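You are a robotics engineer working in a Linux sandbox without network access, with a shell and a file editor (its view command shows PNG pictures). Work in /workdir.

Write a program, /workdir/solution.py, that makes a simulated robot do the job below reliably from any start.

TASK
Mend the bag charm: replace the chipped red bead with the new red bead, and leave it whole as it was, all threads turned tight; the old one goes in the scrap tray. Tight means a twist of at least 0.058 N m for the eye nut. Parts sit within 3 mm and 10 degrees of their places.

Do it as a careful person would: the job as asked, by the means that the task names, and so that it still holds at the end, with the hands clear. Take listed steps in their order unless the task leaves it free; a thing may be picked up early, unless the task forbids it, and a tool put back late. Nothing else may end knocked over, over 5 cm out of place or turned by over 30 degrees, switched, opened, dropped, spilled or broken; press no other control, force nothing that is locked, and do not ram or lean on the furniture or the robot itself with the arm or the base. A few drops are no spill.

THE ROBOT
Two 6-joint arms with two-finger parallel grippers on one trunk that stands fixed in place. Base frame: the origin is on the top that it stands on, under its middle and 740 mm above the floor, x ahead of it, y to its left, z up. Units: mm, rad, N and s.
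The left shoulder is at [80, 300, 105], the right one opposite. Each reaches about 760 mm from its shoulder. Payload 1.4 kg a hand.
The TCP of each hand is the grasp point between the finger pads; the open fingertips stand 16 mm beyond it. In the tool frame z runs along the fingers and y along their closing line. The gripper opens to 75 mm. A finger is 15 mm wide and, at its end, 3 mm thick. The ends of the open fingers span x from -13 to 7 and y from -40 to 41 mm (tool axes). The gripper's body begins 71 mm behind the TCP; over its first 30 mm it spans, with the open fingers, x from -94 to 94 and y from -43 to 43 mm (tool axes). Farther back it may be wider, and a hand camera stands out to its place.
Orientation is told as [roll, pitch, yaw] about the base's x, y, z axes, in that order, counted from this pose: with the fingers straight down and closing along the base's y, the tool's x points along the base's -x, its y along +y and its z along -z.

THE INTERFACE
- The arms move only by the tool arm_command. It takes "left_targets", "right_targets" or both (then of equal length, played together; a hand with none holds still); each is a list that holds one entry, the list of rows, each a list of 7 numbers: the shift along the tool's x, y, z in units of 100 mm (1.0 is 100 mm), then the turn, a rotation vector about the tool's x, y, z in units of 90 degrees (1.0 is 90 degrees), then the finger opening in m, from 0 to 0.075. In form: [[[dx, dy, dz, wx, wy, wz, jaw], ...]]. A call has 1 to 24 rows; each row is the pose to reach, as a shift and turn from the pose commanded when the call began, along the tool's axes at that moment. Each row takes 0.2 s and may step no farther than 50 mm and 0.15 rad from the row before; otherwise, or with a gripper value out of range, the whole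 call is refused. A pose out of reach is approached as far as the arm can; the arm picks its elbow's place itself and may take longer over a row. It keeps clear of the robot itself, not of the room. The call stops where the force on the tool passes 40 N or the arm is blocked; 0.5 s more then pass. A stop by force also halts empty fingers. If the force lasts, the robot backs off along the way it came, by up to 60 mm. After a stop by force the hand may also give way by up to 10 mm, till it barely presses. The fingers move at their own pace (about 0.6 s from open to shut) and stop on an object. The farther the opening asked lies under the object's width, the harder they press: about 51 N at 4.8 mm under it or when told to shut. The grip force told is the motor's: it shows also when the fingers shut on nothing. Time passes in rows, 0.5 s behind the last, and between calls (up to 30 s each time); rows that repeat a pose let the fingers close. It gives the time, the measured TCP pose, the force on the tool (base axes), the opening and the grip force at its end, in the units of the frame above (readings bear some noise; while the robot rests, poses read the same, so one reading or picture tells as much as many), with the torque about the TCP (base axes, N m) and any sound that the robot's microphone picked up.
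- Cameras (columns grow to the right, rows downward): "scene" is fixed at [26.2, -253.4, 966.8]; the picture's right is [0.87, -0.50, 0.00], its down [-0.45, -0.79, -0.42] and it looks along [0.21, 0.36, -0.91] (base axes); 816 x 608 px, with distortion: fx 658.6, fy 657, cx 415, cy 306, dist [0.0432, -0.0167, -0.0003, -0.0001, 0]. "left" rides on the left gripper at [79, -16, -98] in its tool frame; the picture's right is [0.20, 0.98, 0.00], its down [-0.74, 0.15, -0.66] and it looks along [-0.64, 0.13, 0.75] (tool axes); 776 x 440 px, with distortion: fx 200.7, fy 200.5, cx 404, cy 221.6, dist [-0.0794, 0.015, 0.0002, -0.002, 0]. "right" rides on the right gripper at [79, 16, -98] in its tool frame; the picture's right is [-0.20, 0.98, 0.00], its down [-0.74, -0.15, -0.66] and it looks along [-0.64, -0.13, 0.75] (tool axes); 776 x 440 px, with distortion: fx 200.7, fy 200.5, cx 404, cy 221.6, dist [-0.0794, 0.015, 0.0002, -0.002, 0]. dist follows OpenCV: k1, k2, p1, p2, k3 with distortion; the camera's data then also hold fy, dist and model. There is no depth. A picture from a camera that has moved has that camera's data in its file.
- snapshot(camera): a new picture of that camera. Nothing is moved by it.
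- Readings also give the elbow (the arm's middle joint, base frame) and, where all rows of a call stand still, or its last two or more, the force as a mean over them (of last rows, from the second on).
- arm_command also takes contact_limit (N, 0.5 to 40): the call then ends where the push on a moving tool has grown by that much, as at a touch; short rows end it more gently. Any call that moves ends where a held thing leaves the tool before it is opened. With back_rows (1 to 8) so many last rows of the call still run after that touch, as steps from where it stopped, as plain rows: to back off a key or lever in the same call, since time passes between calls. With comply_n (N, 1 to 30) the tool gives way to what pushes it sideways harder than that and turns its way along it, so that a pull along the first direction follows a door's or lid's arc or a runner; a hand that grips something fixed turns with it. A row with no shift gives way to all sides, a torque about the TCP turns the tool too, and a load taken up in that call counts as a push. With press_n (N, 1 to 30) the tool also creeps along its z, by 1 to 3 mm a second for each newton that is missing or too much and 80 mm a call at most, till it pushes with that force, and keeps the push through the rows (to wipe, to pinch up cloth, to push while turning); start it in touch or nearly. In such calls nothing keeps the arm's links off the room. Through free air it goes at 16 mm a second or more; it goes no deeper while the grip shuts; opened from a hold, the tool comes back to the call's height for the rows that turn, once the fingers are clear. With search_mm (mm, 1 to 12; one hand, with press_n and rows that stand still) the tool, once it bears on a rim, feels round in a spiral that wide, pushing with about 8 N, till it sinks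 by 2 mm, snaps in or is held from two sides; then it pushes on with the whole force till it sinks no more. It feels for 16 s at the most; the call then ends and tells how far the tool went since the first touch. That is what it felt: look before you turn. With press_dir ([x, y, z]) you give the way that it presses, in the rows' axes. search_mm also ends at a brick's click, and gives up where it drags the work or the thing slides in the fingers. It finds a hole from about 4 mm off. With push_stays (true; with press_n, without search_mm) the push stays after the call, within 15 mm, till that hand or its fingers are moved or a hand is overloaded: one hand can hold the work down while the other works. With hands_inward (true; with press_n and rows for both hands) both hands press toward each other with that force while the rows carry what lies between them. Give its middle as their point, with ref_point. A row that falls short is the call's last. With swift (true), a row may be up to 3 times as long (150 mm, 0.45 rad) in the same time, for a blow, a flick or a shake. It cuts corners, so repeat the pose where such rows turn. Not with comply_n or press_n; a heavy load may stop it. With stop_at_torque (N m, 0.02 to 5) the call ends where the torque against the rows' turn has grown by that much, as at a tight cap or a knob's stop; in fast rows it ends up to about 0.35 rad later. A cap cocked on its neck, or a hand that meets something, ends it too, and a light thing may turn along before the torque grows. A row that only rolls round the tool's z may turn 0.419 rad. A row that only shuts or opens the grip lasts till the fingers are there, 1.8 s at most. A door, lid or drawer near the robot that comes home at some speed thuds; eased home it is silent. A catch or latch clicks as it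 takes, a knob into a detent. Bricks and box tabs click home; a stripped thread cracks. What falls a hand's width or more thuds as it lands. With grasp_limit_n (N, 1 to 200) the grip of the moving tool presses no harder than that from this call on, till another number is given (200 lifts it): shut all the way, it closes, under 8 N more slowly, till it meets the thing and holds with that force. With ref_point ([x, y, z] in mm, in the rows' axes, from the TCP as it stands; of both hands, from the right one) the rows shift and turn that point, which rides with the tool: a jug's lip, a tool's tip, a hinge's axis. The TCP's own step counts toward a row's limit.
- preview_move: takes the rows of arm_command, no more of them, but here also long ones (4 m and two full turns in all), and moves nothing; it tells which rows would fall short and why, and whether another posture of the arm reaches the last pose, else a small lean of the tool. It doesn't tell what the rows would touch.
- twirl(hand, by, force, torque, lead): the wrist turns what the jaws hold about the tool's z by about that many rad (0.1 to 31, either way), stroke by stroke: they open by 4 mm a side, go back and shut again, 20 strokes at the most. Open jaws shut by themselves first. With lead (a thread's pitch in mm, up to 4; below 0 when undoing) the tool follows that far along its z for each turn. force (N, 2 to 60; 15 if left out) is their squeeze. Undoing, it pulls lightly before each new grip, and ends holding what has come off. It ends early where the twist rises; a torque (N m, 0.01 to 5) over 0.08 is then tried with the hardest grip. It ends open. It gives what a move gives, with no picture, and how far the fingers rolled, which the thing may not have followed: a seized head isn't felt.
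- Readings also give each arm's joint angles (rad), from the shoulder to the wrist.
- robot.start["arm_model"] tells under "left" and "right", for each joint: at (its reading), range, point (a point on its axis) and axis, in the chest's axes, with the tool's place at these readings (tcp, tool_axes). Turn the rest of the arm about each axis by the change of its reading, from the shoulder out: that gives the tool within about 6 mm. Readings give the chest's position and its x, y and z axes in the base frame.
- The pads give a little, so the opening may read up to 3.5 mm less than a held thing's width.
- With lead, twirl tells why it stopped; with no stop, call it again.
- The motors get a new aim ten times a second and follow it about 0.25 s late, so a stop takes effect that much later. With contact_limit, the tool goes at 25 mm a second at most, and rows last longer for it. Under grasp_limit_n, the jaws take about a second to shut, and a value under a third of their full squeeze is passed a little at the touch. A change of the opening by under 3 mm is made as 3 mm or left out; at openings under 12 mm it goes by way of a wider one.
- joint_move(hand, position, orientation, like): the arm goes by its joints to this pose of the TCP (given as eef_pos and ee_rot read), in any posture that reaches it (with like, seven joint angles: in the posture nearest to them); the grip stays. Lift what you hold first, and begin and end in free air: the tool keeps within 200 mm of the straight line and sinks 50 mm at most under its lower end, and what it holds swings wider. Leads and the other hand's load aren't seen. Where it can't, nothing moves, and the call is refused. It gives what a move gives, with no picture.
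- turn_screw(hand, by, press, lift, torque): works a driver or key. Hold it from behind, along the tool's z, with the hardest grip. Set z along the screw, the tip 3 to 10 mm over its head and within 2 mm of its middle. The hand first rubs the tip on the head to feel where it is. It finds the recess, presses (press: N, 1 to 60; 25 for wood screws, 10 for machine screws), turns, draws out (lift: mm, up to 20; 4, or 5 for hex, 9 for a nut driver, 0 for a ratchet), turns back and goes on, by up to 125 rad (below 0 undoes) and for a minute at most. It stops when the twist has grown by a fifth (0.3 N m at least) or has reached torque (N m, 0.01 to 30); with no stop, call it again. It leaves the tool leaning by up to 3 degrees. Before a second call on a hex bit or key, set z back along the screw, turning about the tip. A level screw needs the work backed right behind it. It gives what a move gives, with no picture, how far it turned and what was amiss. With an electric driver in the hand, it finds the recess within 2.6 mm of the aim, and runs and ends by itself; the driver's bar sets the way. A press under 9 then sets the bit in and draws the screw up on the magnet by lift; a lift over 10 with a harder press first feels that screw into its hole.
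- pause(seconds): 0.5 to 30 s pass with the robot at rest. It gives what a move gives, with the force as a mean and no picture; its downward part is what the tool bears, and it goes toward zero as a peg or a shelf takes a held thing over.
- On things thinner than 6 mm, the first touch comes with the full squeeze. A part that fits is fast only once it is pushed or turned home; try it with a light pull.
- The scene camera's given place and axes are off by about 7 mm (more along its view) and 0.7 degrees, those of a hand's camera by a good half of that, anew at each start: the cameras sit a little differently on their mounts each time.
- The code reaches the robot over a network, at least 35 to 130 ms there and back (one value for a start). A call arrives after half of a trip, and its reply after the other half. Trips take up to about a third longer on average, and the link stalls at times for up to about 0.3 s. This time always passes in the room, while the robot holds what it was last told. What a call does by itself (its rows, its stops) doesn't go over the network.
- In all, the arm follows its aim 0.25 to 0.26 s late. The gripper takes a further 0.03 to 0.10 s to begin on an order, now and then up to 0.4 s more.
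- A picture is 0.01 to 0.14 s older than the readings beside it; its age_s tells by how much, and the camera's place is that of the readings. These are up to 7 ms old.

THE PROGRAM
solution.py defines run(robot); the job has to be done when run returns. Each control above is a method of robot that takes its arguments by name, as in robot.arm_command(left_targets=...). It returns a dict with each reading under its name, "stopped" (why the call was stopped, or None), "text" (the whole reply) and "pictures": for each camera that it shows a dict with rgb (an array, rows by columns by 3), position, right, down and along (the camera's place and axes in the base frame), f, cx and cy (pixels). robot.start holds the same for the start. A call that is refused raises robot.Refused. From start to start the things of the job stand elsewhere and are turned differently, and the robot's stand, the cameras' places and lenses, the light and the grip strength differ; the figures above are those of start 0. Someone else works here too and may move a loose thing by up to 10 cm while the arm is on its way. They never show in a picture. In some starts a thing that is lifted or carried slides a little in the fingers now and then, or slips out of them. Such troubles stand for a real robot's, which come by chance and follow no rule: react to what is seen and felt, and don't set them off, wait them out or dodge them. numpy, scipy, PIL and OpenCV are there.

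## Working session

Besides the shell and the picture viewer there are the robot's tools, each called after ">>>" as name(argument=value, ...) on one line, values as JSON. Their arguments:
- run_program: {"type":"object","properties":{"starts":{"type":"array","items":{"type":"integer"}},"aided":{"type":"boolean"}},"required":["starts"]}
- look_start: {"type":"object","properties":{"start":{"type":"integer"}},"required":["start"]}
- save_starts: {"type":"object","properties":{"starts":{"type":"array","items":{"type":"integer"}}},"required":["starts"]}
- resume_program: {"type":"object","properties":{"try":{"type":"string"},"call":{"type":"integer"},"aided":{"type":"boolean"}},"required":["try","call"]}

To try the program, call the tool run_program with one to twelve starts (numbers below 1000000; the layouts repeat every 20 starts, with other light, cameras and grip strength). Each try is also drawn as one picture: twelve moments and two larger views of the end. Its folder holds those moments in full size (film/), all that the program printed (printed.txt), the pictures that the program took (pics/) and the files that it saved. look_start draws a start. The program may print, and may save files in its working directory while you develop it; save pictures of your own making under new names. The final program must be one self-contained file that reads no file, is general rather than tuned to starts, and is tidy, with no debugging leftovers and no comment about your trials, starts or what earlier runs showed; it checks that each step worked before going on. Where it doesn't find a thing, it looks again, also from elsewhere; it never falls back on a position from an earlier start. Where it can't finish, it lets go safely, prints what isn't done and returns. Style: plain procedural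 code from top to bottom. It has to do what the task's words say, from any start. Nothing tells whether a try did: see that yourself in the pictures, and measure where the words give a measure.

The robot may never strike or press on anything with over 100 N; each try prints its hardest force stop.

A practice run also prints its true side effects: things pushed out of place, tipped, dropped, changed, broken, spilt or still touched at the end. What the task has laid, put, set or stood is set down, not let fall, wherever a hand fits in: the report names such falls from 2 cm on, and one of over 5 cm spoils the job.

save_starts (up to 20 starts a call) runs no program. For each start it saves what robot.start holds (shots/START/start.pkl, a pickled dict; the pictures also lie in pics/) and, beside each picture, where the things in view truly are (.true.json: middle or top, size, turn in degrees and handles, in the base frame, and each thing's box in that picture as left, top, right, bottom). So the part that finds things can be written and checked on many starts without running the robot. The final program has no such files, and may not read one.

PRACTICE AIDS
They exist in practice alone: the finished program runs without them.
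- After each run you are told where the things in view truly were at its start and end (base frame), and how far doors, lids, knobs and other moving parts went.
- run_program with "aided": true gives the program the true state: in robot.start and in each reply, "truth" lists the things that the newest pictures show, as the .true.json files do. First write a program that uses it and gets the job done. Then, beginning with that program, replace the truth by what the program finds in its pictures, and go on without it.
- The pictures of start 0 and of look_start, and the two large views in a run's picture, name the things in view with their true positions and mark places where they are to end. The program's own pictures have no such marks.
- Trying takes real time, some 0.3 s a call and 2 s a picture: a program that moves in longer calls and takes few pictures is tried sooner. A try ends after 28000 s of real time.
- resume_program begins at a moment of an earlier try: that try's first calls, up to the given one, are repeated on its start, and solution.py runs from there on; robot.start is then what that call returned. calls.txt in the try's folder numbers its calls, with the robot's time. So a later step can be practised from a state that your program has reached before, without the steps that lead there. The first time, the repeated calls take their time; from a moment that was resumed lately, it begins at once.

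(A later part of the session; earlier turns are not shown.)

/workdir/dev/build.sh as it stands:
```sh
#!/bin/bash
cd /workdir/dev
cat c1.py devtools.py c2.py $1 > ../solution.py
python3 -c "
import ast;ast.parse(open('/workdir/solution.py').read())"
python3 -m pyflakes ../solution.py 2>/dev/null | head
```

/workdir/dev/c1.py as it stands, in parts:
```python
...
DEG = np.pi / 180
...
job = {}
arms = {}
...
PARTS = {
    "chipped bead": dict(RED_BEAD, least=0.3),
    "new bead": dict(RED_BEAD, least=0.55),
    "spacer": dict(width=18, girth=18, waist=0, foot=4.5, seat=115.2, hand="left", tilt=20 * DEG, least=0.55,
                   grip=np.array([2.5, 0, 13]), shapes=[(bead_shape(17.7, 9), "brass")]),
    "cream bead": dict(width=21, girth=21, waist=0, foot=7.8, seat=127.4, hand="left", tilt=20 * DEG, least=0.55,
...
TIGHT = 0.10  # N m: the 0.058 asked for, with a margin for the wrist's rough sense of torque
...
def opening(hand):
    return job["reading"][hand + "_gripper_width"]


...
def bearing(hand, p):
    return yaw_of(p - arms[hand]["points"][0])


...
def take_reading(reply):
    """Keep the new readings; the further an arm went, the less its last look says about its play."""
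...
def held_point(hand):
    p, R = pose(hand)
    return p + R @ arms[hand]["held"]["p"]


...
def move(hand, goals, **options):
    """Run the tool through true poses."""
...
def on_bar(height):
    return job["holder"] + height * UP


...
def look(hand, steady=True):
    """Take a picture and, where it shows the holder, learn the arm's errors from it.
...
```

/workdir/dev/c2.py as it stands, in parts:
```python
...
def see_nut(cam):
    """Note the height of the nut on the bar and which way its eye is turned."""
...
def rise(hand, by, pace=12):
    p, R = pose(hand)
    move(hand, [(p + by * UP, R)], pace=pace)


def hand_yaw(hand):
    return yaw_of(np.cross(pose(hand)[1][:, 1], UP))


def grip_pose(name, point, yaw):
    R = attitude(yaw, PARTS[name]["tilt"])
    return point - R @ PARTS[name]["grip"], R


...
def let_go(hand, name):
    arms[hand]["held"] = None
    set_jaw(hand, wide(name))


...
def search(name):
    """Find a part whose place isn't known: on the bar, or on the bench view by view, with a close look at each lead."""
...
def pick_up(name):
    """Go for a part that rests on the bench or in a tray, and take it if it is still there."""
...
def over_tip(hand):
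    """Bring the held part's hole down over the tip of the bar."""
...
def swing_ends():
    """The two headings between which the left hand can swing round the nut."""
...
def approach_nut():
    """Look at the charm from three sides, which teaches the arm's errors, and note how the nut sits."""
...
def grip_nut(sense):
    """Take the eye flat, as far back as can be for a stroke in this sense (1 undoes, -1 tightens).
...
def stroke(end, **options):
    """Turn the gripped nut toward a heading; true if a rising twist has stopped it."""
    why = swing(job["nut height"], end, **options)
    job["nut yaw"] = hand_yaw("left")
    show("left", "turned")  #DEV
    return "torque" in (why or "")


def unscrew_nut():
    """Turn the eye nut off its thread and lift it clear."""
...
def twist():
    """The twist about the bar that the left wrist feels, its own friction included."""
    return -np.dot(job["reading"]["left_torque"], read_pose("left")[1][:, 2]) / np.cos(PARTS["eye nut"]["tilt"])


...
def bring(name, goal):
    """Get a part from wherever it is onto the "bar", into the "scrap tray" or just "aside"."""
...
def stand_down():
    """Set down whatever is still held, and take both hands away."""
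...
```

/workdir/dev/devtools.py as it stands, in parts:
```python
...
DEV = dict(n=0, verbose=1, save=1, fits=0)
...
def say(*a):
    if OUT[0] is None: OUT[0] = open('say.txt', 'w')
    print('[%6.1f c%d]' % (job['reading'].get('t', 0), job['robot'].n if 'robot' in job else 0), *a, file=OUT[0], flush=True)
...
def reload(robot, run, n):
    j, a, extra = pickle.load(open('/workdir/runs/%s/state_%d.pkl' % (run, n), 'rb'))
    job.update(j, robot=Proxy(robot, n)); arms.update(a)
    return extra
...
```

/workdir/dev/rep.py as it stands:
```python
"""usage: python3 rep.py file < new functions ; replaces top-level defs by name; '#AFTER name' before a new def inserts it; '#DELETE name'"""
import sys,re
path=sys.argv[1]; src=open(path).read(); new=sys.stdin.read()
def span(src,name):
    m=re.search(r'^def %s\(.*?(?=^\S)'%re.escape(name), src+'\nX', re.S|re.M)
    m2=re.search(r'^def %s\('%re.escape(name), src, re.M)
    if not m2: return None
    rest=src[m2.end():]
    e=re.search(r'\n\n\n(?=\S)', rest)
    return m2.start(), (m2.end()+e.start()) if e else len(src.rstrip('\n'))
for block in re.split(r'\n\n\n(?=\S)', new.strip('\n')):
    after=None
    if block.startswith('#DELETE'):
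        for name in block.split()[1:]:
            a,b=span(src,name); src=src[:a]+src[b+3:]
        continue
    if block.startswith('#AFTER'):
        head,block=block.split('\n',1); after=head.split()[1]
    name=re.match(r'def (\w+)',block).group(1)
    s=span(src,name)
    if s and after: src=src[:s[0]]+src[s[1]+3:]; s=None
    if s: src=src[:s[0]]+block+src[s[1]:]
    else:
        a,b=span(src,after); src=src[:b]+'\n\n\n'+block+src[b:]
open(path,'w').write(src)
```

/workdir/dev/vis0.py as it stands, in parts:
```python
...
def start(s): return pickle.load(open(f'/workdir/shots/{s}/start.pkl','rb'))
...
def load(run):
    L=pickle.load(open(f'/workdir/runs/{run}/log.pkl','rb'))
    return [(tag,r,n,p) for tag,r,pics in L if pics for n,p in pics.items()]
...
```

```bash
cd /workdir/dev && cat > t2.py <<'EOF'
import re,sys,glob
for f in sorted(glob.glob('/workdir/runs/%s*/say.txt'%sys.argv[1])):
    L=[l for l in open(f) if ' turned l ' in l or 'shut eye nut' in l or 'CHECKPOINT' in l]
    out=[];sec=[]
    for l in L:
        if 'CHECKPOINT' in l:
            if sec: out.append(sec); sec=[]
            continue
        y=float(re.search(r'yaw (\S+)',l).group(1)); T=eval(re.search(r' T (\[.*?\])',l).group(1))
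        sec.append(('G' if 'shut' in l else 'S' if 'grew' in l else 't')+'%.0f:%.2f'%(y,T[2]))
    print(f.split('/')[3]); print('   undo ',' '.join(out[0])); print('   tight',' '.join(out[-1]))
EOF
python3 t2.py 027
```

```text
027_start70
   undo  G-95:-0.01 t34:-0.08 G-106:0.01 t34:-0.05 G-106:-0.02 t34:-0.10 G-105:0.00 t34:-0.05 G-106:0.02 t34:-0.08 G-106:0.00 t34:-0.07 G-106:0.02 t34:-0.07 G-105:0.00 t34:-0.03 G-106:0.00 t34:-0.06 G-106:0.01 t34:-0.08 G-105:0.01 t34:-0.10 G-105:0.01 t34:-0.08 G-106:0.04 t34:-0.03
   tight G-43:0.03 t-105:0.07 G34:0.03 t-105:0.05 G35:0.04 t-106:0.08 G35:-0.01 t-105:0.09 G35:0.01 t-105:0.06 G34:0.01 t-106:0.06 G34:0.05 t-105:0.07 G34:-0.01 t-105:0.07 G35:-0.03 t-106:0.10 G34:-0.02 t-105:0.06 G35:-0.02 t-105:0.06 G35:-0.02 t-106:0.07 G34:0.00 S-55:-0.05 S-63:-0.07 t-70:0.26
027_start71
   undo  G-86:-0.01 t18:-0.09 G-121:-0.02 t18:-0.07 G-121:0.01 t18:-0.08 G-121:-0.02 t18:-0.03 G-121:0.01 t19:-0.07 G-122:0.01 t18:-0.07 G-121:-0.01 t18:-0.06 G-121:0.01 t18:-0.06 G-121:-0.01 t18:-0.06 G-121:0.02 t18:-0.07 G-121:-0.03 t18:-0.06 G-122:0.03 t18:-0.05 G-122:-0.01 t19:-0.05
   tight G-72:-0.01 t-121:0.06 G19:0.04 t-121:0.06 G19:-0.01 t-121:0.07 G19:-0.04 t-121:0.05 G19:-0.02 t-121:0.05 G19:-0.01 t-121:0.05 G19:-0.01 t-121:0.05 G19:-0.06 t-121:0.06 G19:0.02 t-121:0.04 G19:0.00 t-121:0.06 G19:-0.04 t-121:0.06 G19:-0.02 t-121:0.07 G18:-0.03 S-74:0.00 S-78:-0.06 t-86:0.22
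027_start72
   undo  G-87:0.04 t19:-0.08 G-120:-0.02 t20:-0.06 G-120:0.02 t19:-0.01 G-121:0.02 t19:-0.09 G-120:0.01 t19:-0.05 G-120:0.00 t19:-0.05 G-121:-0.01 t20:-0.08 G-121:0.03 t19:-0.07 G-121:-0.02 t19:-0.07 G-121:0.01 t19:-0.04 G-121:-0.01 t19:-0.10 G-120:0.01 t19:-0.07 G-120:0.01 t19:-0.06
   tight G-70:-0.03 t-121:0.07 G19:-0.01 t-121:0.05 G19:-0.06 t-120:0.08 G19:0.02 t-120:0.08 G19:0.00 t-120:0.10 G19:0.02 t-121:-0.01 G19:-0.02 t-120:0.07 G20:0.02 t-120:0.10 G19:-0.01 t-121:0.02 G19:-0.01 t-120:0.07 G19:0.01 t-120:0.06 G19:-0.02 t-120:0.04 G20:-0.02 S-70:-0.03 S-77:-0.10 t-84:0.17
027_start73
   undo  G-90:-0.03 t12:-0.10 G-127:0.00 t13:-0.05 G-128:-0.02 t13:-0.07 G-127:0.01 t13:-0.07 G-127:0.02 t13:-0.08 G-127:0.00 t12:-0.06 G-127:0.04 t13:-0.05 G-127:0.05 t12:-0.07 G-127:-0.01 t12:-0.05 G-128:-0.04 t12:-0.03 G-128:0.00 t13:-0.07 G-128:-0.04 t13:-0.06 G-128:0.02 t13:-0.04
   tight G-57:0.01 t-127:0.06 G13:0.01 t-127:0.06 G13:-0.03 t-127:0.04 G13:-0.02 t-127:0.04 G13:-0.01 t-127:0.04 G13:0.02 t-127:0.05 G13:0.00 t-127:0.08 G13:-0.02 t-127:0.04 G13:-0.01 t-127:0.06 G13:0.04 t-127:0.06 G13:-0.05 t-127:0.07 G13:-0.04 t-127:0.03 G13:-0.05 S-78:-0.07 S-84:-0.06 t-92:0.18
027_start74
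   undo  G-88:-0.01 t16:-0.04 G-124:0.01 t17:-0.02 G-124:0.02 t17:-0.06 G-124:0.01 t17:-0.06 G-124:0.01 t17:-0.08 G-123:0.03 t17:-0.12 G-124:0.02 t17:-0.05 G-123:0.03 t16:-0.09 G-123:-0.04 t17:-0.04 G-124:-0.04 t17:-0.05 G-124:0.05 t17:-0.05 G-124:0.01 t17:-0.03 G-124:0.04 t16:-0.04
   tight G-57:0.05 t-123:0.05 G17:0.02 t-124:0.11 G17:-0.02 t-124:-0.01 G17:-0.03 t-124:0.05 G17:0.02 t-123:0.04 G17:-0.06 t-123:0.03 G17:-0.03 t-124:0.06 G17:-0.02 t-123:0.04 G17:0.00 t-124:-0.01 G17:0.01 t-123:0.08 G17:0.01 t-123:0.05 G17:-0.05 t-123:0.08 G17:-0.03 S-71:-0.03 S-78:-0.07 t-85:0.17
027_start75
   undo  G-96:-0.04 t24:-0.07 G-116:-0.02 t24:0.00 G-116:-0.03 t24:-0.01 G-116:0.00 t24:-0.07 G-116:0.02 t24:-0.01 G-116:0.06 t24:-0.04 G-116:0.01 t24:-0.08 G-116:-0.02 t24:-0.02 G-116:0.01 t24:-0.06 G-116:0.01 t24:-0.05 G-116:-0.01 t24:-0.07 G-116:-0.02 t24:-0.06 G-116:-0.01 t24:0.01
   tight G-55:0.00 t-116:0.02 G24:-0.03 t-115:0.03 G24:0.04 t-116:0.07 G24:-0.06 t-115:0.06 G24:0.00 t-115:0.06 G24:-0.04 t-115:0.06 G24:-0.03 t-115:0.07 G24:-0.04 t-116:-0.04 G25:-0.02 t-116:0.07 G24:-0.04 t-115:0.03 G24:-0.04 t-116:0.06 G24:0.02 t-116:0.05 G24:-0.01 S-67:0.00 S-72:-0.02 t-79:0.21
027_start76
   undo  G-86:-0.04 t17:-0.07 G-122:0.04 t18:-0.05 G-122:0.07 t18:-0.02 G-122:0.03 t18:-0.06 G-122:0.00 t18:-0.04 G-122:-0.01 t18:-0.07 G-122:0.00 t18:-0.06 G-122:0.02 t18:-0.08 G-122:0.05 t18:-0.08 G-122:0.01 t18:-0.09 G-122:0.00 t17:-0.06 G-122:0.02 t18:-0.06 G-122:-0.05 t18:-0.06
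   tight G-73:-0.03 t-122:0.06 G18:0.01 t-122:0.06 G18:-0.01 t-122:0.03 G18:0.02 t-122:0.02 G18:0.03 t-122:0.08 G18:0.01 t-122:0.07 G18:-0.02 t-122:0.06 G18:-0.01 t-122:0.07 G18:0.00 t-122:0.04 G18:-0.02 t-122:0.08 G18:0.00 t-122:0.04 G18:0.00 t-122:0.06 G18:-0.04 S-70:-0.06 S-76:-0.18 t-83:0.24
027_start77
   undo  G-93:0.01 t17:-0.05 G-123:0.03 t17:-0.06 G-123:0.03 t16:-0.09 G-123:0.05 t17:-0.06 G-123:0.00 t17:-0.09 G-123:-0.01 t16:-0.04 G-124:0.01 t16:-0.08 G-123:-0.04 t17:-0.01 G-124:-0.01 t16:-0.08 G-123:-0.04 t17:-0.06 G-123:-0.06 t16:-0.09 G-123:-0.02 t17:-0.05 G-124:0.00 t17:-0.06
   tight G-74:0.00 t-123:0.09 G17:-0.01 t-123:0.06 G16:-0.06 t-123:0.05 G16:-0.03 t-123:0.10 G16:-0.03 t-123:0.08 G17:-0.01 t-123:0.06 G17:-0.01 t-123:0.08 G17:-0.02 t-123:0.11 G17:-0.01 t-123:0.00 G17:0.01 t-123:0.04 G17:0.04 t-123:0.07 G17:0.01 t-123:0.10 G17:-0.01 S-75:-0.08 S-82:-0.05 t-88:0.22
027_start78
   undo  G-89:-0.02 t19:-0.03 G-120:0.02 t20:-0.04 G-120:0.02 t20:-0.06 G-120:-0.02 t20:-0.06 G-120:0.03 t20:-0.02 G-120:0.00 t19:-0.10 G-120:0.02 t20:-0.07 G-120:0.03 t20:-0.07 G-120:0.04 t19:-0.05 G-120:0.05 t20:-0.05 G-120:0.02 t20:-0.06 G-120:0.03 t20:-0.07 G-120:0.01 t20:-0.03
   tight G-67:-0.02 t-120:0.07 G20:-0.05 t-120:0.07 G20:0.03 t-120:0.07 G20:-0.05 t-120:0.02 G20:0.01 t-120:0.05 G20:0.05 t-120:0.09 G20:-0.01 t-120:0.04 G20:0.04 t-120:0.07 G20:0.00 t-120:0.06 G20:0.04 t-120:0.08 G20:-0.01 t-120:0.02 G20:-0.01 t-120:0.07 G20:0.02 S-71:-0.04 S-76:-0.04 t-82:0.18
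027_start79
   undo  G-86:-0.05 t16:-0.07 G-124:0.05 t16:-0.04 G-124:0.07 t16:-0.05 G-124:-0.01 t16:-0.07 G-124:-0.03 t16:-0.04 G-124:-0.01 t16:-0.01 G-124:0.06 t16:-0.04 G-124:-0.03 t16:-0.07 G-124:-0.03 t16:-0.05 G-124:-0.02 t16:-0.05 G-124:0.01 t16:-0.07 G-124:0.01 t16:-0.09 G-124:0.01 t16:-0.04
   tight G-77:-0.03 t-124:0.06 G16:0.03 t-124:0.02 G16:-0.02 t-123:0.07 G16:-0.03 t-124:0.08 G16:0.03 t-124:0.05 G16:-0.02 t-124:0.06 G16:-0.02 t-124:0.07 G16:-0.02 t-124:0.02 G16:0.04 t-124:0.05 G16:-0.02 t-124:0.05 G16:0.00 t-124:0.02 G16:0.00 t-124:0.03 G16:0.05 S-80:-0.03 S-86:-0.06 t-93:0.19
027_start80
   undo  G-87:-0.05 t16:-0.07 G-124:-0.07 t16:-0.05 G-124:0.01 t15:-0.11 G-124:0.02 t15:-0.07 G-124:-0.01 t15:-0.06 G-124:-0.01 t16:-0.04 G-124:-0.01 t16:-0.10 G-125:0.03 t15:-0.06 G-124:-0.01 t15:-0.09 G-124:0.01 t15:-0.02 G-124:-0.01 t16:-0.04 G-125:-0.01 t16:-0.05 G-124:-0.02 t16:-0.03
   tight G-61:-0.01 t-124:0.04 G16:0.02 t-124:0.09 G16:0.01 t-124:0.08 G16:0.00 t-124:0.03 G16:-0.03 t-124:0.10 G16:-0.05 t-124:0.03 G16:-0.06 t-124:0.06 G16:-0.02 t-124:0.05 G16:-0.02 t-124:0.05 G15:0.01 t-124:0.06 G16:0.02 t-124:-0.01 G16:-0.01 t-124:0.07 G16:0.02 S-83:-0.03 S-88:-0.10 t-94:0.17
027_start81
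   undo  G-89:0.04 t19:-0.06 G-121:-0.01 t20:-0.08 G-121:0.03 t19:-0.03 G-121:0.02 t19:-0.08 G-121:0.02 t19:-0.02 G-121:-0.01 t19:-0.08 G-121:0.03 t19:-0.09 G-121:0.02 t19:-0.06 G-121:-0.01 t19:-0.06 G-121:0.01 t20:-0.11 G-121:0.00 t19:-0.09 G-121:-0.03 t19:-0.10 G-121:-0.02 t19:-0.07
   tight G-71:-0.03 t-121:0.11 G19:0.03 t-121:0.05 G19:-0.04 t-121:0.04 G19:0.00 t-121:0.02 G19:0.00 t-121:0.07 G19:0.00 t-121:0.09 G19:0.04 t-121:0.10 G19:-0.02 t-120:0.08 G19:0.03 t-121:0.06 G19:-0.04 t-121:0.05 G19:-0.07 t-121:0.09 G20:-0.03 t-121:0.05 G19:-0.01 S-71:-0.05 S-77:-0.07 t-84:0.25
```

```bash
cd /workdir/dev && ls ../runs/027_start70/state* ../runs/027_start80/state* && cat > x_torque.py <<'EOF'

def run(robot):
    import os
    t = robot.start['t']
    import glob
    best = None
    for f in glob.glob('/workdir/runs/027_start*/state_*.pkl'):
        j = pickle.load(open(f, 'rb'))[0]
        d = np.linalg.norm(np.array(j['reading']['left_eef_pos']) - robot.start['left_eef_pos']) + np.linalg.norm(np.array(j['reading']['right_eef_pos']) - robot.start['right_eef_pos']) + abs(j['reading']['t'] - t) / 20
        if best is None or d < best[0]: best = (d, f)
    f = best[1]; print(best)
    reload(robot, f.split('/')[3], int(f.split('_')[-1][:-4]))
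    job['reading'] = robot.start
    approach_nut()
    print('nut yaw', job['nut yaw'] / DEG)
    end = grip_nut(1)
    y0 = hand_yaw('left'); out = []
    for k in range(1, 16):
        p, R = grip_pose('eye nut', on_bar(job['nut height']), hand_yaw('left') + 4 * DEG)
        move('left', [(p, R)], rest=4)
        out.append('%.1f:%.2f' % ((hand_yaw('left') - y0) / DEG, twist()))
    print('undo from %.1f' % (y0 / DEG), ' '.join(out))
    out = []
    for k in range(1, 22):
        p, R = grip_pose('eye nut', on_bar(job['nut height']), hand_yaw('left') - 4 * DEG)
        move('left', [(p, R)], rest=4)
        out.append('%.1f:%.2f' % ((hand_yaw('left') - y0) / DEG, twist()))
        if twist() > 0.3: break
    print('redo', ' '.join(out))
    let_go('left', 'eye nut')
    rise('left', 40)
EOF
bash build.sh x_torque.py
```

```text
../runs/027_start70/state_10.pkl
../runs/027_start70/state_125.pkl
../runs/027_start70/state_153.pkl
../runs/027_start70/state_182.pkl
../runs/027_start70/state_221.pkl
../runs/027_start70/state_241.pkl
../runs/027_start70/state_263.pkl
../runs/027_start70/state_283.pkl
../runs/027_start70/state_376.pkl
../runs/027_start80/state_10.pkl
../runs/027_start80/state_135.pkl
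../runs/027_start80/state_165.pkl
../runs/027_start80/state_197.pkl
../runs/027_start80/state_239.pkl
../runs/027_start80/state_264.pkl
../runs/027_start80/state_291.pkl
../runs/027_start80/state_330.pkl
../runs/027_start80/state_421.pkl
```

>>> resume_program(try="027_start70", call=376)

```text
start 70: the program ran to its end; ended at 633 s after 50 calls; force stops 0; side effects: none; picture: runs/028_start70/film.png
truly, at the start (base frame, mm): wooden bead middle [255.0, 150.0, 50.0], turned -90.0 degrees; turquoise bead middle [255.0, 150.0, 69.0], turned -90.0 degrees; brass spacer bead middle [255.0, 150.0, 83.0], turned -90.0 degrees; red bead middle [208.0, 19.0, 16.0], turned -115.0 degrees; brass spacer bead middle [255.0, 150.0, 115.0], turned -90.0 degrees; cream bead middle [255.0, 150.0, 128.0], turned -90.0 degrees; eye nut middle [255.0, 150.0, 152.0], turned -90.0 degrees; chipped red bead middle [255.0, 150.0, 99.0], turned -90.0 degrees; charm scrap top [280.0, -110.0, 4.0], turned -90.0 degrees; bead sorting tray middle [285.0, 345.0, 5.0], turned -90.0 degrees; charm bar middle [255.0, 150.0, 80.0], turned -90.0 degrees; scrap tray middle [280.0, -110.0, 9.0], turned -90.0 degrees; leaflet middle [627.0, 150.0, 203.0], turned -90.0 degrees; new bead tray middle [208.0, 19.0, 5.0], turned -115.0 degrees
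truly, at the end (base frame, mm): wooden bead middle [255.0, 150.0, 50.0], turned -89.0 degrees; turquoise bead middle [255.0, 150.0, 69.0], turned -89.0 degrees; brass spacer bead middle [255.0, 150.0, 83.0], turned -89.0 degrees; red bead middle [255.0, 150.0, 99.0], turned -122.0 degrees; brass spacer bead middle [255.0, 150.0, 115.0], turned -87.0 degrees; cream bead middle [255.0, 150.0, 128.0], turned -91.0 degrees; eye nut middle [255.0, 150.0, 152.0], turned -102.0 degrees; chipped red bead middle [283.0, -101.0, 16.0], turned -64.0 degrees; charm scrap top [280.0, -110.0, 4.0], turned -90.0 degrees; charm bar middle [255.0, 150.0, 80.0], turned -92.0 degrees; new bead tray middle [208.0, 19.0, 5.0], turned -115.0 degrees; bead sorting tray middle [285.0, 345.0, 5.0], turned -90.0 degrees; scrap tray middle [280.0, -110.0, 9.0], turned -90.0 degrees; leaflet middle [627.0, 150.0, 203.0], turned -90.0 degrees
(np.float64(0.40681187850690465), '/workdir/runs/027_start70/state_376.pkl')
nut yaw 96.44683608546919
undo from -83.2 3.9:-0.02 7.1:-0.14 11.1:-0.18 14.9:-0.14 19.0:-0.15 23.2:-0.13 27.3:-0.14 31.2:-0.14 35.3:-0.11 39.2:-0.08 43.0:-0.08 47.2:-0.07 51.2:-0.08 55.2:-0.14 59.4:-0.09
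redo 56.3:0.02 52.5:0.07 48.7:0.09 44.8:0.14 40.8:0.13 37.0:0.12 33.1:0.15 29.1:0.13 25.2:0.17 21.5:0.21 17.0:0.20 13.5:0.16 9.2:0.24 5.3:0.18 1.5:0.23 -2.9:0.24 -6.6:0.21 -10.7:0.23 -14.6:0.24 -18.5:0.25 -22.4:0.24
```

>>> resume_program(try="027_start70", call=10)

```text
start 70: the program ran to its end; ended at 94 s after 51 calls; force stops 0; side effects: none; picture: runs/029_start70/film.png
truly, at the start (base frame, mm): wooden bead middle [255.0, 150.0, 50.0], turned -90.0 degrees; turquoise bead middle [255.0, 150.0, 69.0], turned -90.0 degrees; brass spacer bead middle [255.0, 150.0, 83.0], turned -90.0 degrees; red bead middle [208.0, 19.0, 16.0], turned -115.0 degrees; brass spacer bead middle [255.0, 150.0, 115.0], turned -90.0 degrees; cream bead middle [255.0, 150.0, 128.0], turned -90.0 degrees; eye nut middle [255.0, 150.0, 152.0], turned -90.0 degrees; chipped red bead middle [255.0, 150.0, 99.0], turned -90.0 degrees; charm scrap top [280.0, -110.0, 4.0], turned -90.0 degrees; bead sorting tray middle [285.0, 345.0, 5.0], turned -90.0 degrees; charm bar middle [255.0, 150.0, 80.0], turned -90.0 degrees; scrap tray middle [280.0, -110.0, 9.0], turned -90.0 degrees; leaflet middle [627.0, 150.0, 203.0], turned -90.0 degrees; new bead tray middle [208.0, 19.0, 5.0], turned -115.0 degrees
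truly, at the end (base frame, mm): wooden bead middle [255.0, 150.0, 50.0], turned -92.0 degrees; turquoise bead middle [255.0, 150.0, 69.0], turned -93.0 degrees; brass spacer bead middle [255.0, 150.0, 83.0], turned -93.0 degrees; red bead middle [208.0, 19.0, 16.0], turned -115.0 degrees; brass spacer bead middle [255.0, 150.0, 115.0], turned -93.0 degrees; cream bead middle [255.0, 150.0, 128.0], turned -94.0 degrees; eye nut middle [255.0, 150.0, 152.0], turned -109.0 degrees; chipped red bead middle [255.0, 150.0, 99.0], turned -93.0 degrees; charm scrap top [280.0, -110.0, 4.0], turned -90.0 degrees; charm bar middle [255.0, 150.0, 80.0], turned -92.0 degrees; new bead tray middle [208.0, 19.0, 5.0], turned -115.0 degrees; bead sorting tray middle [285.0, 345.0, 5.0], turned -90.0 degrees; scrap tray middle [280.0, -110.0, 9.0], turned -90.0 degrees; leaflet middle [627.0, 150.0, 203.0], turned -90.0 degrees
(np.float64(0.3336067977499472), '/workdir/runs/027_start70/state_10.pkl')
nut yaw 91.03005357351522
undo from -88.9 3.7:-0.04 7.7:-0.04 11.9:-0.06 15.7:-0.02 19.9:-0.05 23.7:0.02 27.6:-0.01 31.8:-0.07 36.0:-0.04 39.9:-0.06 44.0:0.00 47.7:-0.08 51.5:0.01 55.7:-0.02 59.5:-0.01
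redo 56.7:0.05 52.5:0.04 48.8:0.02 44.6:-0.00 40.7:0.07 36.8:0.08 32.8:0.05 28.9:0.02 24.9:0.07 21.0:0.05 17.0:0.07 12.7:0.07 8.8:0.10 4.9:0.07 0.8:0.07 -3.1:0.10 -7.0:0.09 -11.2:0.14 -14.9:0.11 -19.0:0.09 -23.0:0.12
```

```bash
cd /workdir/dev && cat > x_base.py <<'EOF'

def resume_state(robot, prefix):
    import glob
    t = robot.start['t']; best = None
    for f in glob.glob('/workdir/runs/%s*/state_*.pkl' % prefix):
        j = pickle.load(open(f, 'rb'))[0]
        d = np.linalg.norm(np.array(j['reading']['left_eef_pos']) - robot.start['left_eef_pos']) + np.linalg.norm(np.array(j['reading']['right_eef_pos']) - robot.start['right_eef_pos']) + abs(j['reading']['t'] - t) / 20
        if best is None or d < best[0]: best = (d, f)
    f = best[1]; print(round(best[0], 2), f)
    reload(robot, f.split('/')[3], int(f.split('_')[-1][:-4]))
    job['reading'] = robot.start
    job.update({"setbacks": 0, "vain headings": [], "empty places": []})

def mean_twist(n=4):
    v = [twist()]
    for _ in range(n):
        r = job['robot'].pause(seconds=0.5); take_reading(r); v.append(twist())
        if 'heard' in r['text']: print('HEARD', [l for l in r['text'].split('\n') if 'heard' in l])
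    return np.mean(v)

def curve(sense, end, step=10, top=1.0):
    out = []
    while sense * (end - hand_yaw('left')) > 2 * DEG:
        yaw = hand_yaw('left') + sense * min(step * DEG, abs(end - hand_yaw('left')))
        why = move('left', [grip_pose('eye nut', on_bar(job['nut height']), yaw)], rest=1)
        if 'heard' in job['reading']['text']: out.append('HEARD ' + str([l for l in job['reading']['text'].split('\n') if 'heard' in l]))
        m = mean_twist()
        out.append('%.0f:%.3f' % (hand_yaw('left') / DEG, m))
        if abs(m) > top or len(out) > 25: break
    job['nut yaw'] = hand_yaw('left')
    print('undo' if sense > 0 else 'tighten', 'z %.2f' % job['nut height'], ' '.join(out))
    return abs(m) > top
EOF
cat x_base.py > x_torque.py; cat >> x_torque.py <<'EOF'

def run(robot):
    resume_state(robot, '027')
    if 'eye nut' in job['threaded']:
        approach_nut()
        print('nut yaw', job['nut yaw'] / DEG)
        end = grip_nut(1)
        curve(1, end)
        end = swing_ends()[0]
        for k in range(3):
            if curve(-1, end, top=0.6): break
            let_go('left', 'eye nut')
            end = grip_nut(-1)
            print('regrip', hand_yaw('left') / DEG, opening('left'), twist())
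            if end is None: break
    else:
        pick_up('eye nut'); over_tip('left')
        job["nut height"], end = held_point("left")[2], swing_ends()[0]
        for k in range(16):
            if k < 11:
                stroke(end); print('stroke', k, 'z %.2f' % job['nut height'], '%.2f' % twist())
            elif curve(-1, end, top=0.4): break
            let_go('left', 'eye nut')
            end = grip_nut(-1)
            if end is None: break
    let_go('left', 'eye nut')
    rise('left', 40)
EOF
bash build.sh x_torque.py; ls ../runs/027_start79/state*
```

```text
../runs/027_start79/state_10.pkl
../runs/027_start79/state_146.pkl
../runs/027_start79/state_177.pkl
../runs/027_start79/state_210.pkl
../runs/027_start79/state_251.pkl
../runs/027_start79/state_272.pkl
../runs/027_start79/state_294.pkl
../runs/027_start79/state_314.pkl
../runs/027_start79/state_412.pkl
```

>>> resume_program(try="027_start80", call=10)

```text
start 80: the program ran to its end; ended at 270 s after 227 calls; force stops 0; side effects: none; picture: runs/030_start80/film.png
truly, at the start (base frame, mm): wooden bead middle [205.0, 100.0, 50.0], turned -90.0 degrees; turquoise bead middle [205.0, 100.0, 69.0], turned -90.0 degrees; brass spacer bead middle [205.0, 100.0, 83.0], turned -90.0 degrees; red bead middle [263.0, -41.0, 16.0], turned -116.0 degrees; brass spacer bead middle [205.0, 100.0, 115.0], turned -90.0 degrees; cream bead middle [205.0, 100.0, 128.0], turned -90.0 degrees; eye nut middle [205.0, 100.0, 152.0], turned -90.0 degrees; chipped red bead middle [205.0, 100.0, 99.0], turned -90.0 degrees; charm scrap top [230.0, -160.0, 4.0], turned -90.0 degrees; bead sorting tray middle [235.0, 295.0, 5.0], turned -90.0 degrees; scrap tray middle [230.0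, -160.0, 9.0], turned -90.0 degrees; leaflet middle [577.0, 100.0, 203.0], turned -90.0 degrees; charm bar middle [205.0, 100.0, 80.0], turned -90.0 degrees; new bead tray middle [263.0, -41.0, 5.0], turned -116.0 degrees
truly, at the end (base frame, mm): wooden bead middle [205.0, 100.0, 50.0], turned -92.0 degrees; turquoise bead middle [205.0, 100.0, 69.0], turned -94.0 degrees; brass spacer bead middle [205.0, 100.0, 83.0], turned -95.0 degrees; red bead middle [263.0, -41.0, 16.0], turned -116.0 degrees; brass spacer bead middle [205.0, 100.0, 115.0], turned -96.0 degrees; cream bead middle [205.0, 100.0, 128.0], turned -98.0 degrees; eye nut middle [205.0, 100.0, 152.0], turned 59.0 degrees; chipped red bead middle [205.0, 100.0, 99.0], turned -96.0 degrees; charm scrap top [230.0, -160.0, 4.0], turned -90.0 degrees; charm bar middle [205.0, 100.0, 80.0], turned -92.0 degrees; new bead tray middle [263.0, -41.0, 5.0], turned -116.0 degrees; scrap tray middle [230.0, -160.0, 9.0], turned -90.0 degrees; bead sorting tray middle [235.0, 295.0, 5.0], turned -90.0 degrees; leaflet middle [577.0, 100.0, 203.0], turned -90.0 degrees
0.42 /workdir/runs/027_start80/state_10.pkl
nut yaw 92.78034689971784
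undo z 157.38 -78:-0.091 -68:-0.048 -58:-0.031 -47:-0.065 -38:-0.061 -28:-0.029 -18:-0.078 -8:-0.045 2:-0.057 12:-0.055 15:-0.059
tighten z 157.38 6:0.004 -4:-0.008 -14:0.013 -24:-0.014 -34:0.024 -43:0.048 -53:0.076 -63:0.097 -73:0.098 -83:0.096 -93:0.092 -102:0.113 -113:0.103 -123:0.134
regrip 15.926563597876108 2.9 0.06567388019837922
tighten z 157.60 7:0.178 -2:0.202 -12:0.236 -22:0.234 -32:0.256 -42:0.329 -52:0.357 -61:0.373 -71:0.423 -82:0.386 -91:0.430 -102:0.479 -111:0.502 -121:0.531 -124:0.483
regrip 16.923657754710874 13.0 0.3631870886904973
```

>>> resume_program(try="027_start80", call=291)

```text
start 80: the program ran to its end; ended at 636 s after 203 calls; force stops 0; side effects: none; picture: runs/031_start80/film.png
truly, at the start (base frame, mm): wooden bead middle [205.0, 100.0, 50.0], turned -90.0 degrees; turquoise bead middle [205.0, 100.0, 69.0], turned -90.0 degrees; brass spacer bead middle [205.0, 100.0, 83.0], turned -90.0 degrees; red bead middle [263.0, -41.0, 16.0], turned -116.0 degrees; brass spacer bead middle [205.0, 100.0, 115.0], turned -90.0 degrees; cream bead middle [205.0, 100.0, 128.0], turned -90.0 degrees; eye nut middle [205.0, 100.0, 152.0], turned -90.0 degrees; chipped red bead middle [205.0, 100.0, 99.0], turned -90.0 degrees; charm scrap top [230.0, -160.0, 4.0], turned -90.0 degrees; bead sorting tray middle [235.0, 295.0, 5.0], turned -90.0 degrees; scrap tray middle [230.0, -160.0, 9.0], turned -90.0 degrees; leaflet middle [577.0, 100.0, 203.0], turned -90.0 degrees; charm bar middle [205.0, 100.0, 80.0], turned -90.0 degrees; new bead tray middle [263.0, -41.0, 5.0], turned -116.0 degrees
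truly, at the end (base frame, mm): wooden bead middle [205.0, 100.0, 50.0], turned -91.0 degrees; turquoise bead middle [205.0, 100.0, 69.0], turned -91.0 degrees; brass spacer bead middle [205.0, 100.0, 83.0], turned -91.0 degrees; red bead middle [204.0, 100.0, 99.0], turned -147.0 degrees; brass spacer bead middle [205.0, 100.0, 115.0], turned -90.0 degrees; cream bead middle [222.0, 347.0, 12.0], turned -70.0 degrees; eye nut middle [205.0, 100.0, 152.0], turned -58.0 degrees; chipped red bead middle [233.0, -154.0, 16.0], turned -84.0 degrees; charm scrap top [230.0, -160.0, 4.0], turned -90.0 degrees; charm bar middle [205.0, 100.0, 80.0], turned -91.0 degrees; new bead tray middle [263.0, -41.0, 5.0], turned -116.0 degrees; scrap tray middle [230.0, -160.0, 9.0], turned -90.0 degrees; bead sorting tray middle [235.0, 295.0, 5.0], turned -90.0 degrees; leaflet middle [577.0, 100.0, 203.0], turned -90.0 degrees
1.22 /workdir/runs/027_start80/state_291.pkl
stroke 0 z 160.86 0.05
stroke 1 z 160.80 0.04
stroke 2 z 160.85 -0.01
stroke 3 z 160.32 0.06
stroke 4 z 160.21 0.02
stroke 5 z 159.85 0.05
stroke 6 z 159.51 0.01
stroke 7 z 159.14 0.04
stroke 8 z 159.24 0.03
stroke 9 z 158.94 0.03
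stroke 10 z 158.61 0.07
tighten z 158.60 6:0.031 -4:-0.000 -14:0.015 -24:0.012 -34:0.025 -44:-0.005 -54:0.010 -64:0.011 -74:0.002 -84:0.029 -94:0.008 -104:0.002 -114:-0.019 -124:-0.011
tighten z 157.81 6:0.020 -4:0.025 -14:-0.002 -24:0.019 -34:0.018 -44:0.057 -53:0.047 -62:0.371 -70:0.662
```

>>> resume_program(try="027_start80", call=421)

```text
start 80: the program ran to its end; ended at 828 s after 234 calls; force stops 0; side effects: none; picture: runs/032_start80/film.png
truly, at the start (base frame, mm): wooden bead middle [205.0, 100.0, 50.0], turned -90.0 degrees; turquoise bead middle [205.0, 100.0, 69.0], turned -90.0 degrees; brass spacer bead middle [205.0, 100.0, 83.0], turned -90.0 degrees; red bead middle [263.0, -41.0, 16.0], turned -116.0 degrees; brass spacer bead middle [205.0, 100.0, 115.0], turned -90.0 degrees; cream bead middle [205.0, 100.0, 128.0], turned -90.0 degrees; eye nut middle [205.0, 100.0, 152.0], turned -90.0 degrees; chipped red bead middle [205.0, 100.0, 99.0], turned -90.0 degrees; charm scrap top [230.0, -160.0, 4.0], turned -90.0 degrees; bead sorting tray middle [235.0, 295.0, 5.0], turned -90.0 degrees; scrap tray middle [230.0, -160.0, 9.0], turned -90.0 degrees; leaflet middle [577.0, 100.0, 203.0], turned -90.0 degrees; charm bar middle [205.0, 100.0, 80.0], turned -90.0 degrees; new bead tray middle [263.0, -41.0, 5.0], turned -116.0 degrees
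truly, at the end (base frame, mm): wooden bead middle [205.0, 100.0, 50.0], turned -87.0 degrees; turquoise bead middle [205.0, 100.0, 69.0], turned -87.0 degrees; brass spacer bead middle [205.0, 100.0, 83.0], turned -89.0 degrees; red bead middle [205.0, 100.0, 99.0], turned -145.0 degrees; brass spacer bead middle [205.0, 100.0, 115.0], turned -90.0 degrees; cream bead middle [205.0, 100.0, 128.0], turned 179.0 degrees; eye nut middle [205.0, 100.0, 152.0], turned 67.0 degrees; chipped red bead middle [233.0, -154.0, 16.0], turned -84.0 degrees; charm scrap top [230.0, -160.0, 4.0], turned -90.0 degrees; charm bar middle [205.0, 100.0, 80.0], turned -92.0 degrees; new bead tray middle [263.0, -41.0, 5.0], turned -116.0 degrees; scrap tray middle [230.0, -160.0, 9.0], turned -90.0 degrees; bead sorting tray middle [235.0, 295.0, 5.0], turned -90.0 degrees; leaflet middle [577.0, 100.0, 203.0], turned -90.0 degrees
1.74 /workdir/runs/027_start80/state_421.pkl
nut yaw 67.0534028600906
undo z 157.44 -78:-0.123 -69:-0.116 -59:-0.092 -49:-0.121 -38:-0.069 -28:-0.064 -18:-0.068 -8:-0.075 2:-0.043 12:-0.074 16:-0.028
tighten z 157.44 7:0.008 -3:0.001 -13:0.023 -23:0.001 -33:0.011 -43:0.057 -53:0.068 -63:0.091 -73:0.103 -83:0.101 -93:0.114 -103:0.141 -113:0.157 -123:0.153
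regrip 16.502303609869305 2.9 0.1306767129984316
tighten z 157.97 8:0.256 -2:0.246 -11:0.275 -21:0.343 -31:0.339 -40:0.360 -51:0.416 -61:0.456 -70:0.462 -81:0.468 -91:0.511 -102:0.479 -112:0.462 -122:0.432
regrip -100.02002167599795 3.6 0.47098882929428026
tighten z 157.50 -108:0.597 -118:0.624
```

```bash
cd /workdir/runs && for r in 027_start80 031_start80 027_start70 027_start75 027_start73 027_start79; do echo $r; python3 - $r <<'EOF'
import re,sys
L=open('/workdir/runs/%s/say.txt'%sys.argv[1]).read().split('\n')
i=max(k for k,l in enumerate(L) if 'PUSH eye nut' in l)
print('  ',L[i][:170])
print('   down',' '.join(re.search(r'z (\S+)',l).group(1)[2:] for l in L[i:] if 'NUT z' in l))
print('   up  ',' '.join(re.search(r'z (\S+)',l).group(1)[2:] for l in L[:i] if 'NUT z' in l))
EOF
done; grep -h "heard" 03[012]_start80/say.txt 027*/say.txt | head
```

```text
027_start80
   [ 401.4 c347] PUSH eye nut (0, 0) [ 0.06 -0.55  3.17] [ 0.2  -0.82 -4.59] [0.2, -0.9, 1.9]
   down 0.81 9.24 9.89 9.70 9.32 9.55 9.51 9.27 8.89 8.45 8.23 8.27 7.59
   up   7.73 7.62 7.29 7.28 7.71 8.00 7.96 8.36 8.67 8.85 8.94 9.03 9.64 9.66 0.26 0.75
031_start80
   [ 369.8 c309] PUSH eye nut (0, 0) [-0.26  0.04  2.48] [ 0.36  0.47 -5.04] [1.1, -1.5, 1.6]
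   down 0.80 0.85 0.32 0.21 9.85 9.51 9.14 9.24 8.94 8.61 8.60 7.81
   up   
027_start70
   [ 383.6 c298] PUSH eye nut (0, 0) [ 0.13 -0.24  3.57] [ 0.55 -1.06 -4.22] [0.3, 0.3, 3.6]
   down 0.95 0.63 0.24 9.98 9.59 9.52 9.32 9.01 8.56 8.60 8.27 8.24 7.91
   up   7.61 7.80 7.90 7.75 7.71 8.00 8.19 8.32 8.67 8.83 9.04 9.29 9.57 0.14 0.26 0.51
027_start75
   [ 385.1 c330] PUSH eye nut (0, 0) [-0.08  0.2   3.87] [ 1.1  -0.95 -4.68] [0.9, -3.9, 4.6]
   down 1.28 1.15 0.71 9.75 9.91 9.32 9.46 9.22 9.20 8.68 8.56 8.32 7.73
   up   7.88 7.95 7.96 7.90 8.18 8.54 8.45 8.61 9.20 9.20 9.68 9.61 9.60 9.54 0.15 0.14
027_start73
   [ 372.9 c316] PUSH eye nut (0, 0) [ 0.51 -0.27  4.07] [ 0.28 -0.06 -5.19] [-0.8, 0.2, 1.7]
   down 1.05 0.02 0.61 0.57 9.90 0.11 9.64 9.33 9.57 8.94 8.84 8.76 6.97
   up   7.89 7.88 7.16 7.42 7.96 8.45 8.44 8.16 8.66 8.89 8.92 9.29 9.66 9.73 9.98 0.59
027_start79
   [ 383.2 c332] PUSH eye nut (0, 0) [-0.35  0.06  3.07] [-0.61  0.55 -2.53] [-0.3, 0.1, 1.1]
   down 0.27 0.04 9.76 9.58 9.47 9.17 8.83 8.73 8.25 7.99 8.07 7.34 7.12
   up   7.22 7.77 7.39 7.65 7.39 8.10 7.64 8.26 8.52 8.17 9.57 9.63 0.12 0.37 0.35 0.71 0.95
```

```bash
cd /workdir/dev && python3 rep.py c2.py <<'EOF'
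#AFTER twist
def steady_twist():
    """The twist on the resting hand, as a mean of several readings."""
    twists = []
    for _ in range(4):
        take_reading(job["robot"].pause(seconds=0.5))
        twists.append(twist())
    return np.mean(twists)


def tighten_nut():
    """Run the eye nut down in long strokes and, once it bears, in short ones, until three in a row find it tight."""
    if arms["left"]["held"]:
        job["nut height"], end = held_point("left")[2], swing_ends()[0]
    else:
        approach_nut()
        end = grip_nut(-1)
    friction, felt = [0.03], [0.0]
    for _ in range(50):
        if end is None:
            felt.append(steady_twist() - np.median(friction))
            break
        bears = felt[-1] > TIGHT / 2 or stroke(end, stop_at_torque=TIGHT)
        if bears:
            stroke(max(end, hand_yaw("left") - 15 * DEG))
            felt.append(steady_twist() - np.median(friction))
            if min(felt[-3:]) > TIGHT or felt[-1] > 2.5 * TIGHT:
                break
        else:
            friction.append(steady_twist())
        if not bears or hand_yaw("left") - end < 5 * DEG:
            let_go("left", "eye nut")
            end = grip_nut(-1)
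    else:
        raise RuntimeError("the eye nut does not come tight")
    print("friction", np.array(friction), "felt", np.array(felt), "past", round((hand_yaw("left") - bearing("left", job["holder"])) / DEG))  #DEV
    let_go("left", "eye nut")
    if see_nut(look("left")) and job["nut height"] > PARTS["eye nut"]["seat"] + 1.8:
        unscrew_nut()
        raise RuntimeError("the eye nut jammed above its seat")
    print(f"The eye nut is down on its seat and took a twist of {felt[-1]:.2f} N m.")
EOF
grep -n "^def steady_twist\|^def tighten_nut\|^def twist" c2.py
cat x_base.py > x_tight.py; cat >> x_tight.py <<'EOF'

def run(robot):
    resume_state(robot, '027')
    bring('eye nut', 'bar')
    stand_down()
EOF
bash build.sh x_tight.py; ls ../runs/027_start7[35]/state*
```

```text
881:def twist():
886:def steady_twist():
895:def tighten_nut():
../runs/027_start73/state_10.pkl
../runs/027_start73/state_134.pkl
../runs/027_start73/state_164.pkl
../runs/027_start73/state_194.pkl
../runs/027_start73/state_234.pkl
../runs/027_start73/state_257.pkl
../runs/027_start73/state_279.pkl
../runs/027_start73/state_298.pkl
../runs/027_start73/state_396.pkl
../runs/027_start75/state_10.pkl
../runs/027_start75/state_138.pkl
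../runs/027_start75/state_171.pkl
../runs/027_start75/state_203.pkl
../runs/027_start75/state_241.pkl
../runs/027_start75/state_263.pkl
../runs/027_start75/state_291.pkl
../runs/027_start75/state_313.pkl
../runs/027_start75/state_410.pkl
```

>>> resume_program(try="027_start80", call=330)

```text
start 80: the program ran to its end; ended at 638 s after 157 calls; force stops 0; side effects: none; picture: runs/033_start80/film.png
truly, at the start (base frame, mm): wooden bead middle [205.0, 100.0, 50.0], turned -90.0 degrees; turquoise bead middle [205.0, 100.0, 69.0], turned -90.0 degrees; brass spacer bead middle [205.0, 100.0, 83.0], turned -90.0 degrees; red bead middle [263.0, -41.0, 16.0], turned -116.0 degrees; brass spacer bead middle [205.0, 100.0, 115.0], turned -90.0 degrees; cream bead middle [205.0, 100.0, 128.0], turned -90.0 degrees; eye nut middle [205.0, 100.0, 152.0], turned -90.0 degrees; chipped red bead middle [205.0, 100.0, 99.0], turned -90.0 degrees; charm scrap top [230.0, -160.0, 4.0], turned -90.0 degrees; bead sorting tray middle [235.0, 295.0, 5.0], turned -90.0 degrees; scrap tray middle [230.0, -160.0, 9.0], turned -90.0 degrees; leaflet middle [577.0, 100.0, 203.0], turned -90.0 degrees; charm bar middle [205.0, 100.0, 80.0], turned -90.0 degrees; new bead tray middle [263.0, -41.0, 5.0], turned -116.0 degrees
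truly, at the end (base frame, mm): wooden bead middle [205.0, 100.0, 50.0], turned -88.0 degrees; turquoise bead middle [205.0, 100.0, 69.0], turned -89.0 degrees; brass spacer bead middle [205.0, 100.0, 83.0], turned -89.0 degrees; red bead middle [205.0, 100.0, 99.0], turned -145.0 degrees; brass spacer bead middle [205.0, 100.0, 115.0], turned -88.0 degrees; cream bead middle [205.0, 100.0, 128.0], turned -179.0 degrees; eye nut middle [205.0, 100.0, 152.0], turned -119.0 degrees; chipped red bead middle [233.0, -154.0, 16.0], turned -84.0 degrees; charm scrap top [230.0, -160.0, 4.0], turned -90.0 degrees; bead sorting tray middle [235.0, 295.0, 5.0], turned -90.0 degrees; scrap tray middle [230.0, -160.0, 9.0], turned -90.0 degrees; charm bar middle [205.0, 100.0, 80.0], turned -92.0 degrees; new bead tray middle [263.0, -41.0, 5.0], turned -116.0 degrees; leaflet middle [577.0, 100.0, 203.0], turned -90.0 degrees
1.39 /workdir/runs/027_start80/state_330.pkl
friction [ 0.03  0.03  0.01  0.01  0.02  0.   -0.01  0.   -0.    0.   -0.01  0.02  0.01] felt [0.   0.13 0.13 0.15] past -65
The eye nut is down on its seat and took a twist of 0.15 N m.
```

>>> resume_program(try="027_start70", call=283)

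```text
start 70: the program ran to its end; ended at 630 s after 156 calls; force stops 0; side effects: none; picture: runs/034_start70/film.png
truly, at the start (base frame, mm): wooden bead middle [255.0, 150.0, 50.0], turned -90.0 degrees; turquoise bead middle [255.0, 150.0, 69.0], turned -90.0 degrees; brass spacer bead middle [255.0, 150.0, 83.0], turned -90.0 degrees; red bead middle [208.0, 19.0, 16.0], turned -115.0 degrees; brass spacer bead middle [255.0, 150.0, 115.0], turned -90.0 degrees; cream bead middle [255.0, 150.0, 128.0], turned -90.0 degrees; eye nut middle [255.0, 150.0, 152.0], turned -90.0 degrees; chipped red bead middle [255.0, 150.0, 99.0], turned -90.0 degrees; charm scrap top [280.0, -110.0, 4.0], turned -90.0 degrees; bead sorting tray middle [285.0, 345.0, 5.0], turned -90.0 degrees; charm bar middle [255.0, 150.0, 80.0], turned -90.0 degrees; scrap tray middle [280.0, -110.0, 9.0], turned -90.0 degrees; leaflet middle [627.0, 150.0, 203.0], turned -90.0 degrees; new bead tray middle [208.0, 19.0, 5.0], turned -115.0 degrees
truly, at the end (base frame, mm): wooden bead middle [255.0, 150.0, 50.0], turned -88.0 degrees; turquoise bead middle [255.0, 150.0, 69.0], turned -89.0 degrees; brass spacer bead middle [255.0, 150.0, 83.0], turned -88.0 degrees; red bead middle [255.0, 150.0, 99.0], turned -123.0 degrees; brass spacer bead middle [255.0, 150.0, 115.0], turned -86.0 degrees; cream bead middle [255.0, 150.0, 128.0], turned -83.0 degrees; eye nut middle [255.0, 150.0, 152.0], turned -95.0 degrees; chipped red bead middle [284.0, -102.0, 16.0], turned -64.0 degrees; charm scrap top [280.0, -110.0, 4.0], turned -90.0 degrees; bead sorting tray middle [285.0, 345.0, 5.0], turned -90.0 degrees; charm bar middle [255.0, 150.0, 80.0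], turned -92.0 degrees; scrap tray middle [280.0, -110.0, 9.0], turned -90.0 degrees; new bead tray middle [208.0, 19.0, 5.0], turned -115.0 degrees; leaflet middle [627.0, 150.0, 203.0], turned -90.0 degrees
40.02 /workdir/runs/027_start70/state_283.pkl
friction [ 0.03  0.03  0.03  0.02  0.04  0.01  0.01  0.02 -0.    0.04  0.    0.04  0.01] felt [0.   0.13 0.13 0.15] past -63
The eye nut is down on its seat and took a twist of 0.15 N m.
```

```bash
cd /workdir/dev && python3 - <<'EOF'
import re,glob,pickle,numpy as np
for f in sorted(glob.glob('/workdir/runs/027*/say.txt')+glob.glob('/workdir/runs/026*/say.txt')+glob.glob('/workdir/runs/024*/say.txt')):
    y=[float(re.search(r'yaw (\S+)',l).group(1)) for l in open(f) if 'NUT z' in l][:4]
    j=pickle.load(open(sorted(glob.glob(f[:-7]+'state_*.pkl'))[0],'rb'))[0]
    h=np.degrees(j['holder yaw'])
    print(f.split('/')[3],y,round(h),'mean3 %.1f mean4 %.1f'%(np.mean(y[:3])-h-90,np.mean(y)-h-90))
EOF
```

```text
024_start40 [93.0, 91.0, 93.0, 89.0] 2 mean3 0.3 mean4 -0.5
024_start45 [87.0, 88.0, 98.0, 86.0] -2 mean3 3.0 mean4 1.8
024_start47 [88.0, 88.0, 91.0, 86.0] -2 mean3 1.0 mean4 0.2
024_start56 [92.0, 91.0, 75.0, 94.0] 2 mean3 -6.0 mean4 -4.0
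026_start61 [94.0, 92.0, 94.0, 89.0] 2 mean3 1.3 mean4 0.2
026_start62 [87.0, 88.0, 87.0, 85.0] -2 mean3 -0.7 mean4 -1.2
026_start63 [92.0, 92.0, 94.0, 89.0] 2 mean3 0.7 mean4 -0.2
026_start64 [83.0, 84.0, 86.0, 96.0] -6 mean3 0.3 mean4 3.2
026_start65 [89.0, 88.0, 87.0, 102.0] -2 mean3 0.0 mean4 3.5
026_start67 [92.0, 91.0, 95.0, 90.0] 2 mean3 0.7 mean4 0.0
026_start68 [90.0, 91.0, 92.0, 89.0] 2 mean3 -1.0 mean4 -1.5
026_start69 [93.0, 89.0, 93.0, 90.0] 2 mean3 -0.3 mean4 -0.8
027_start70 [86.0, 89.0, 85.0, 86.0] -2 mean3 -1.3 mean4 -1.5
027_start71 [91.0, 91.0, 94.0, 106.0] 2 mean3 0.0 mean4 3.5
027_start72 [92.0, 92.0, 93.0, 89.0] 2 mean3 0.3 mean4 -0.5
027_start73 [89.0, 87.0, 89.0, 86.0] -2 mean3 0.3 mean4 -0.2
027_start74 [91.0, 91.0, 92.0, 89.0] 2 mean3 -0.7 mean4 -1.2
027_start75 [83.0, 83.0, 84.0, 96.0] -6 mean3 -0.7 mean4 2.5
027_start76 [91.0, 92.0, 94.0, 89.0] 2 mean3 0.3 mean4 -0.5
027_start77 [87.0, 87.0, 87.0, 85.0] -2 mean3 -1.0 mean4 -1.5
027_start78 [90.0, 87.0, 91.0, 105.0] -2 mean3 1.3 mean4 5.2
027_start79 [92.0, 91.0, 74.0, 94.0] 2 mean3 -6.3 mean4 -4.2
027_start80 [92.0, 92.0, 93.0, 90.0] 2 mean3 0.3 mean4 -0.2
027_start81 [92.0, 91.0, 91.0, 90.0] 2 mean3 -0.7 mean4 -1.0
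```

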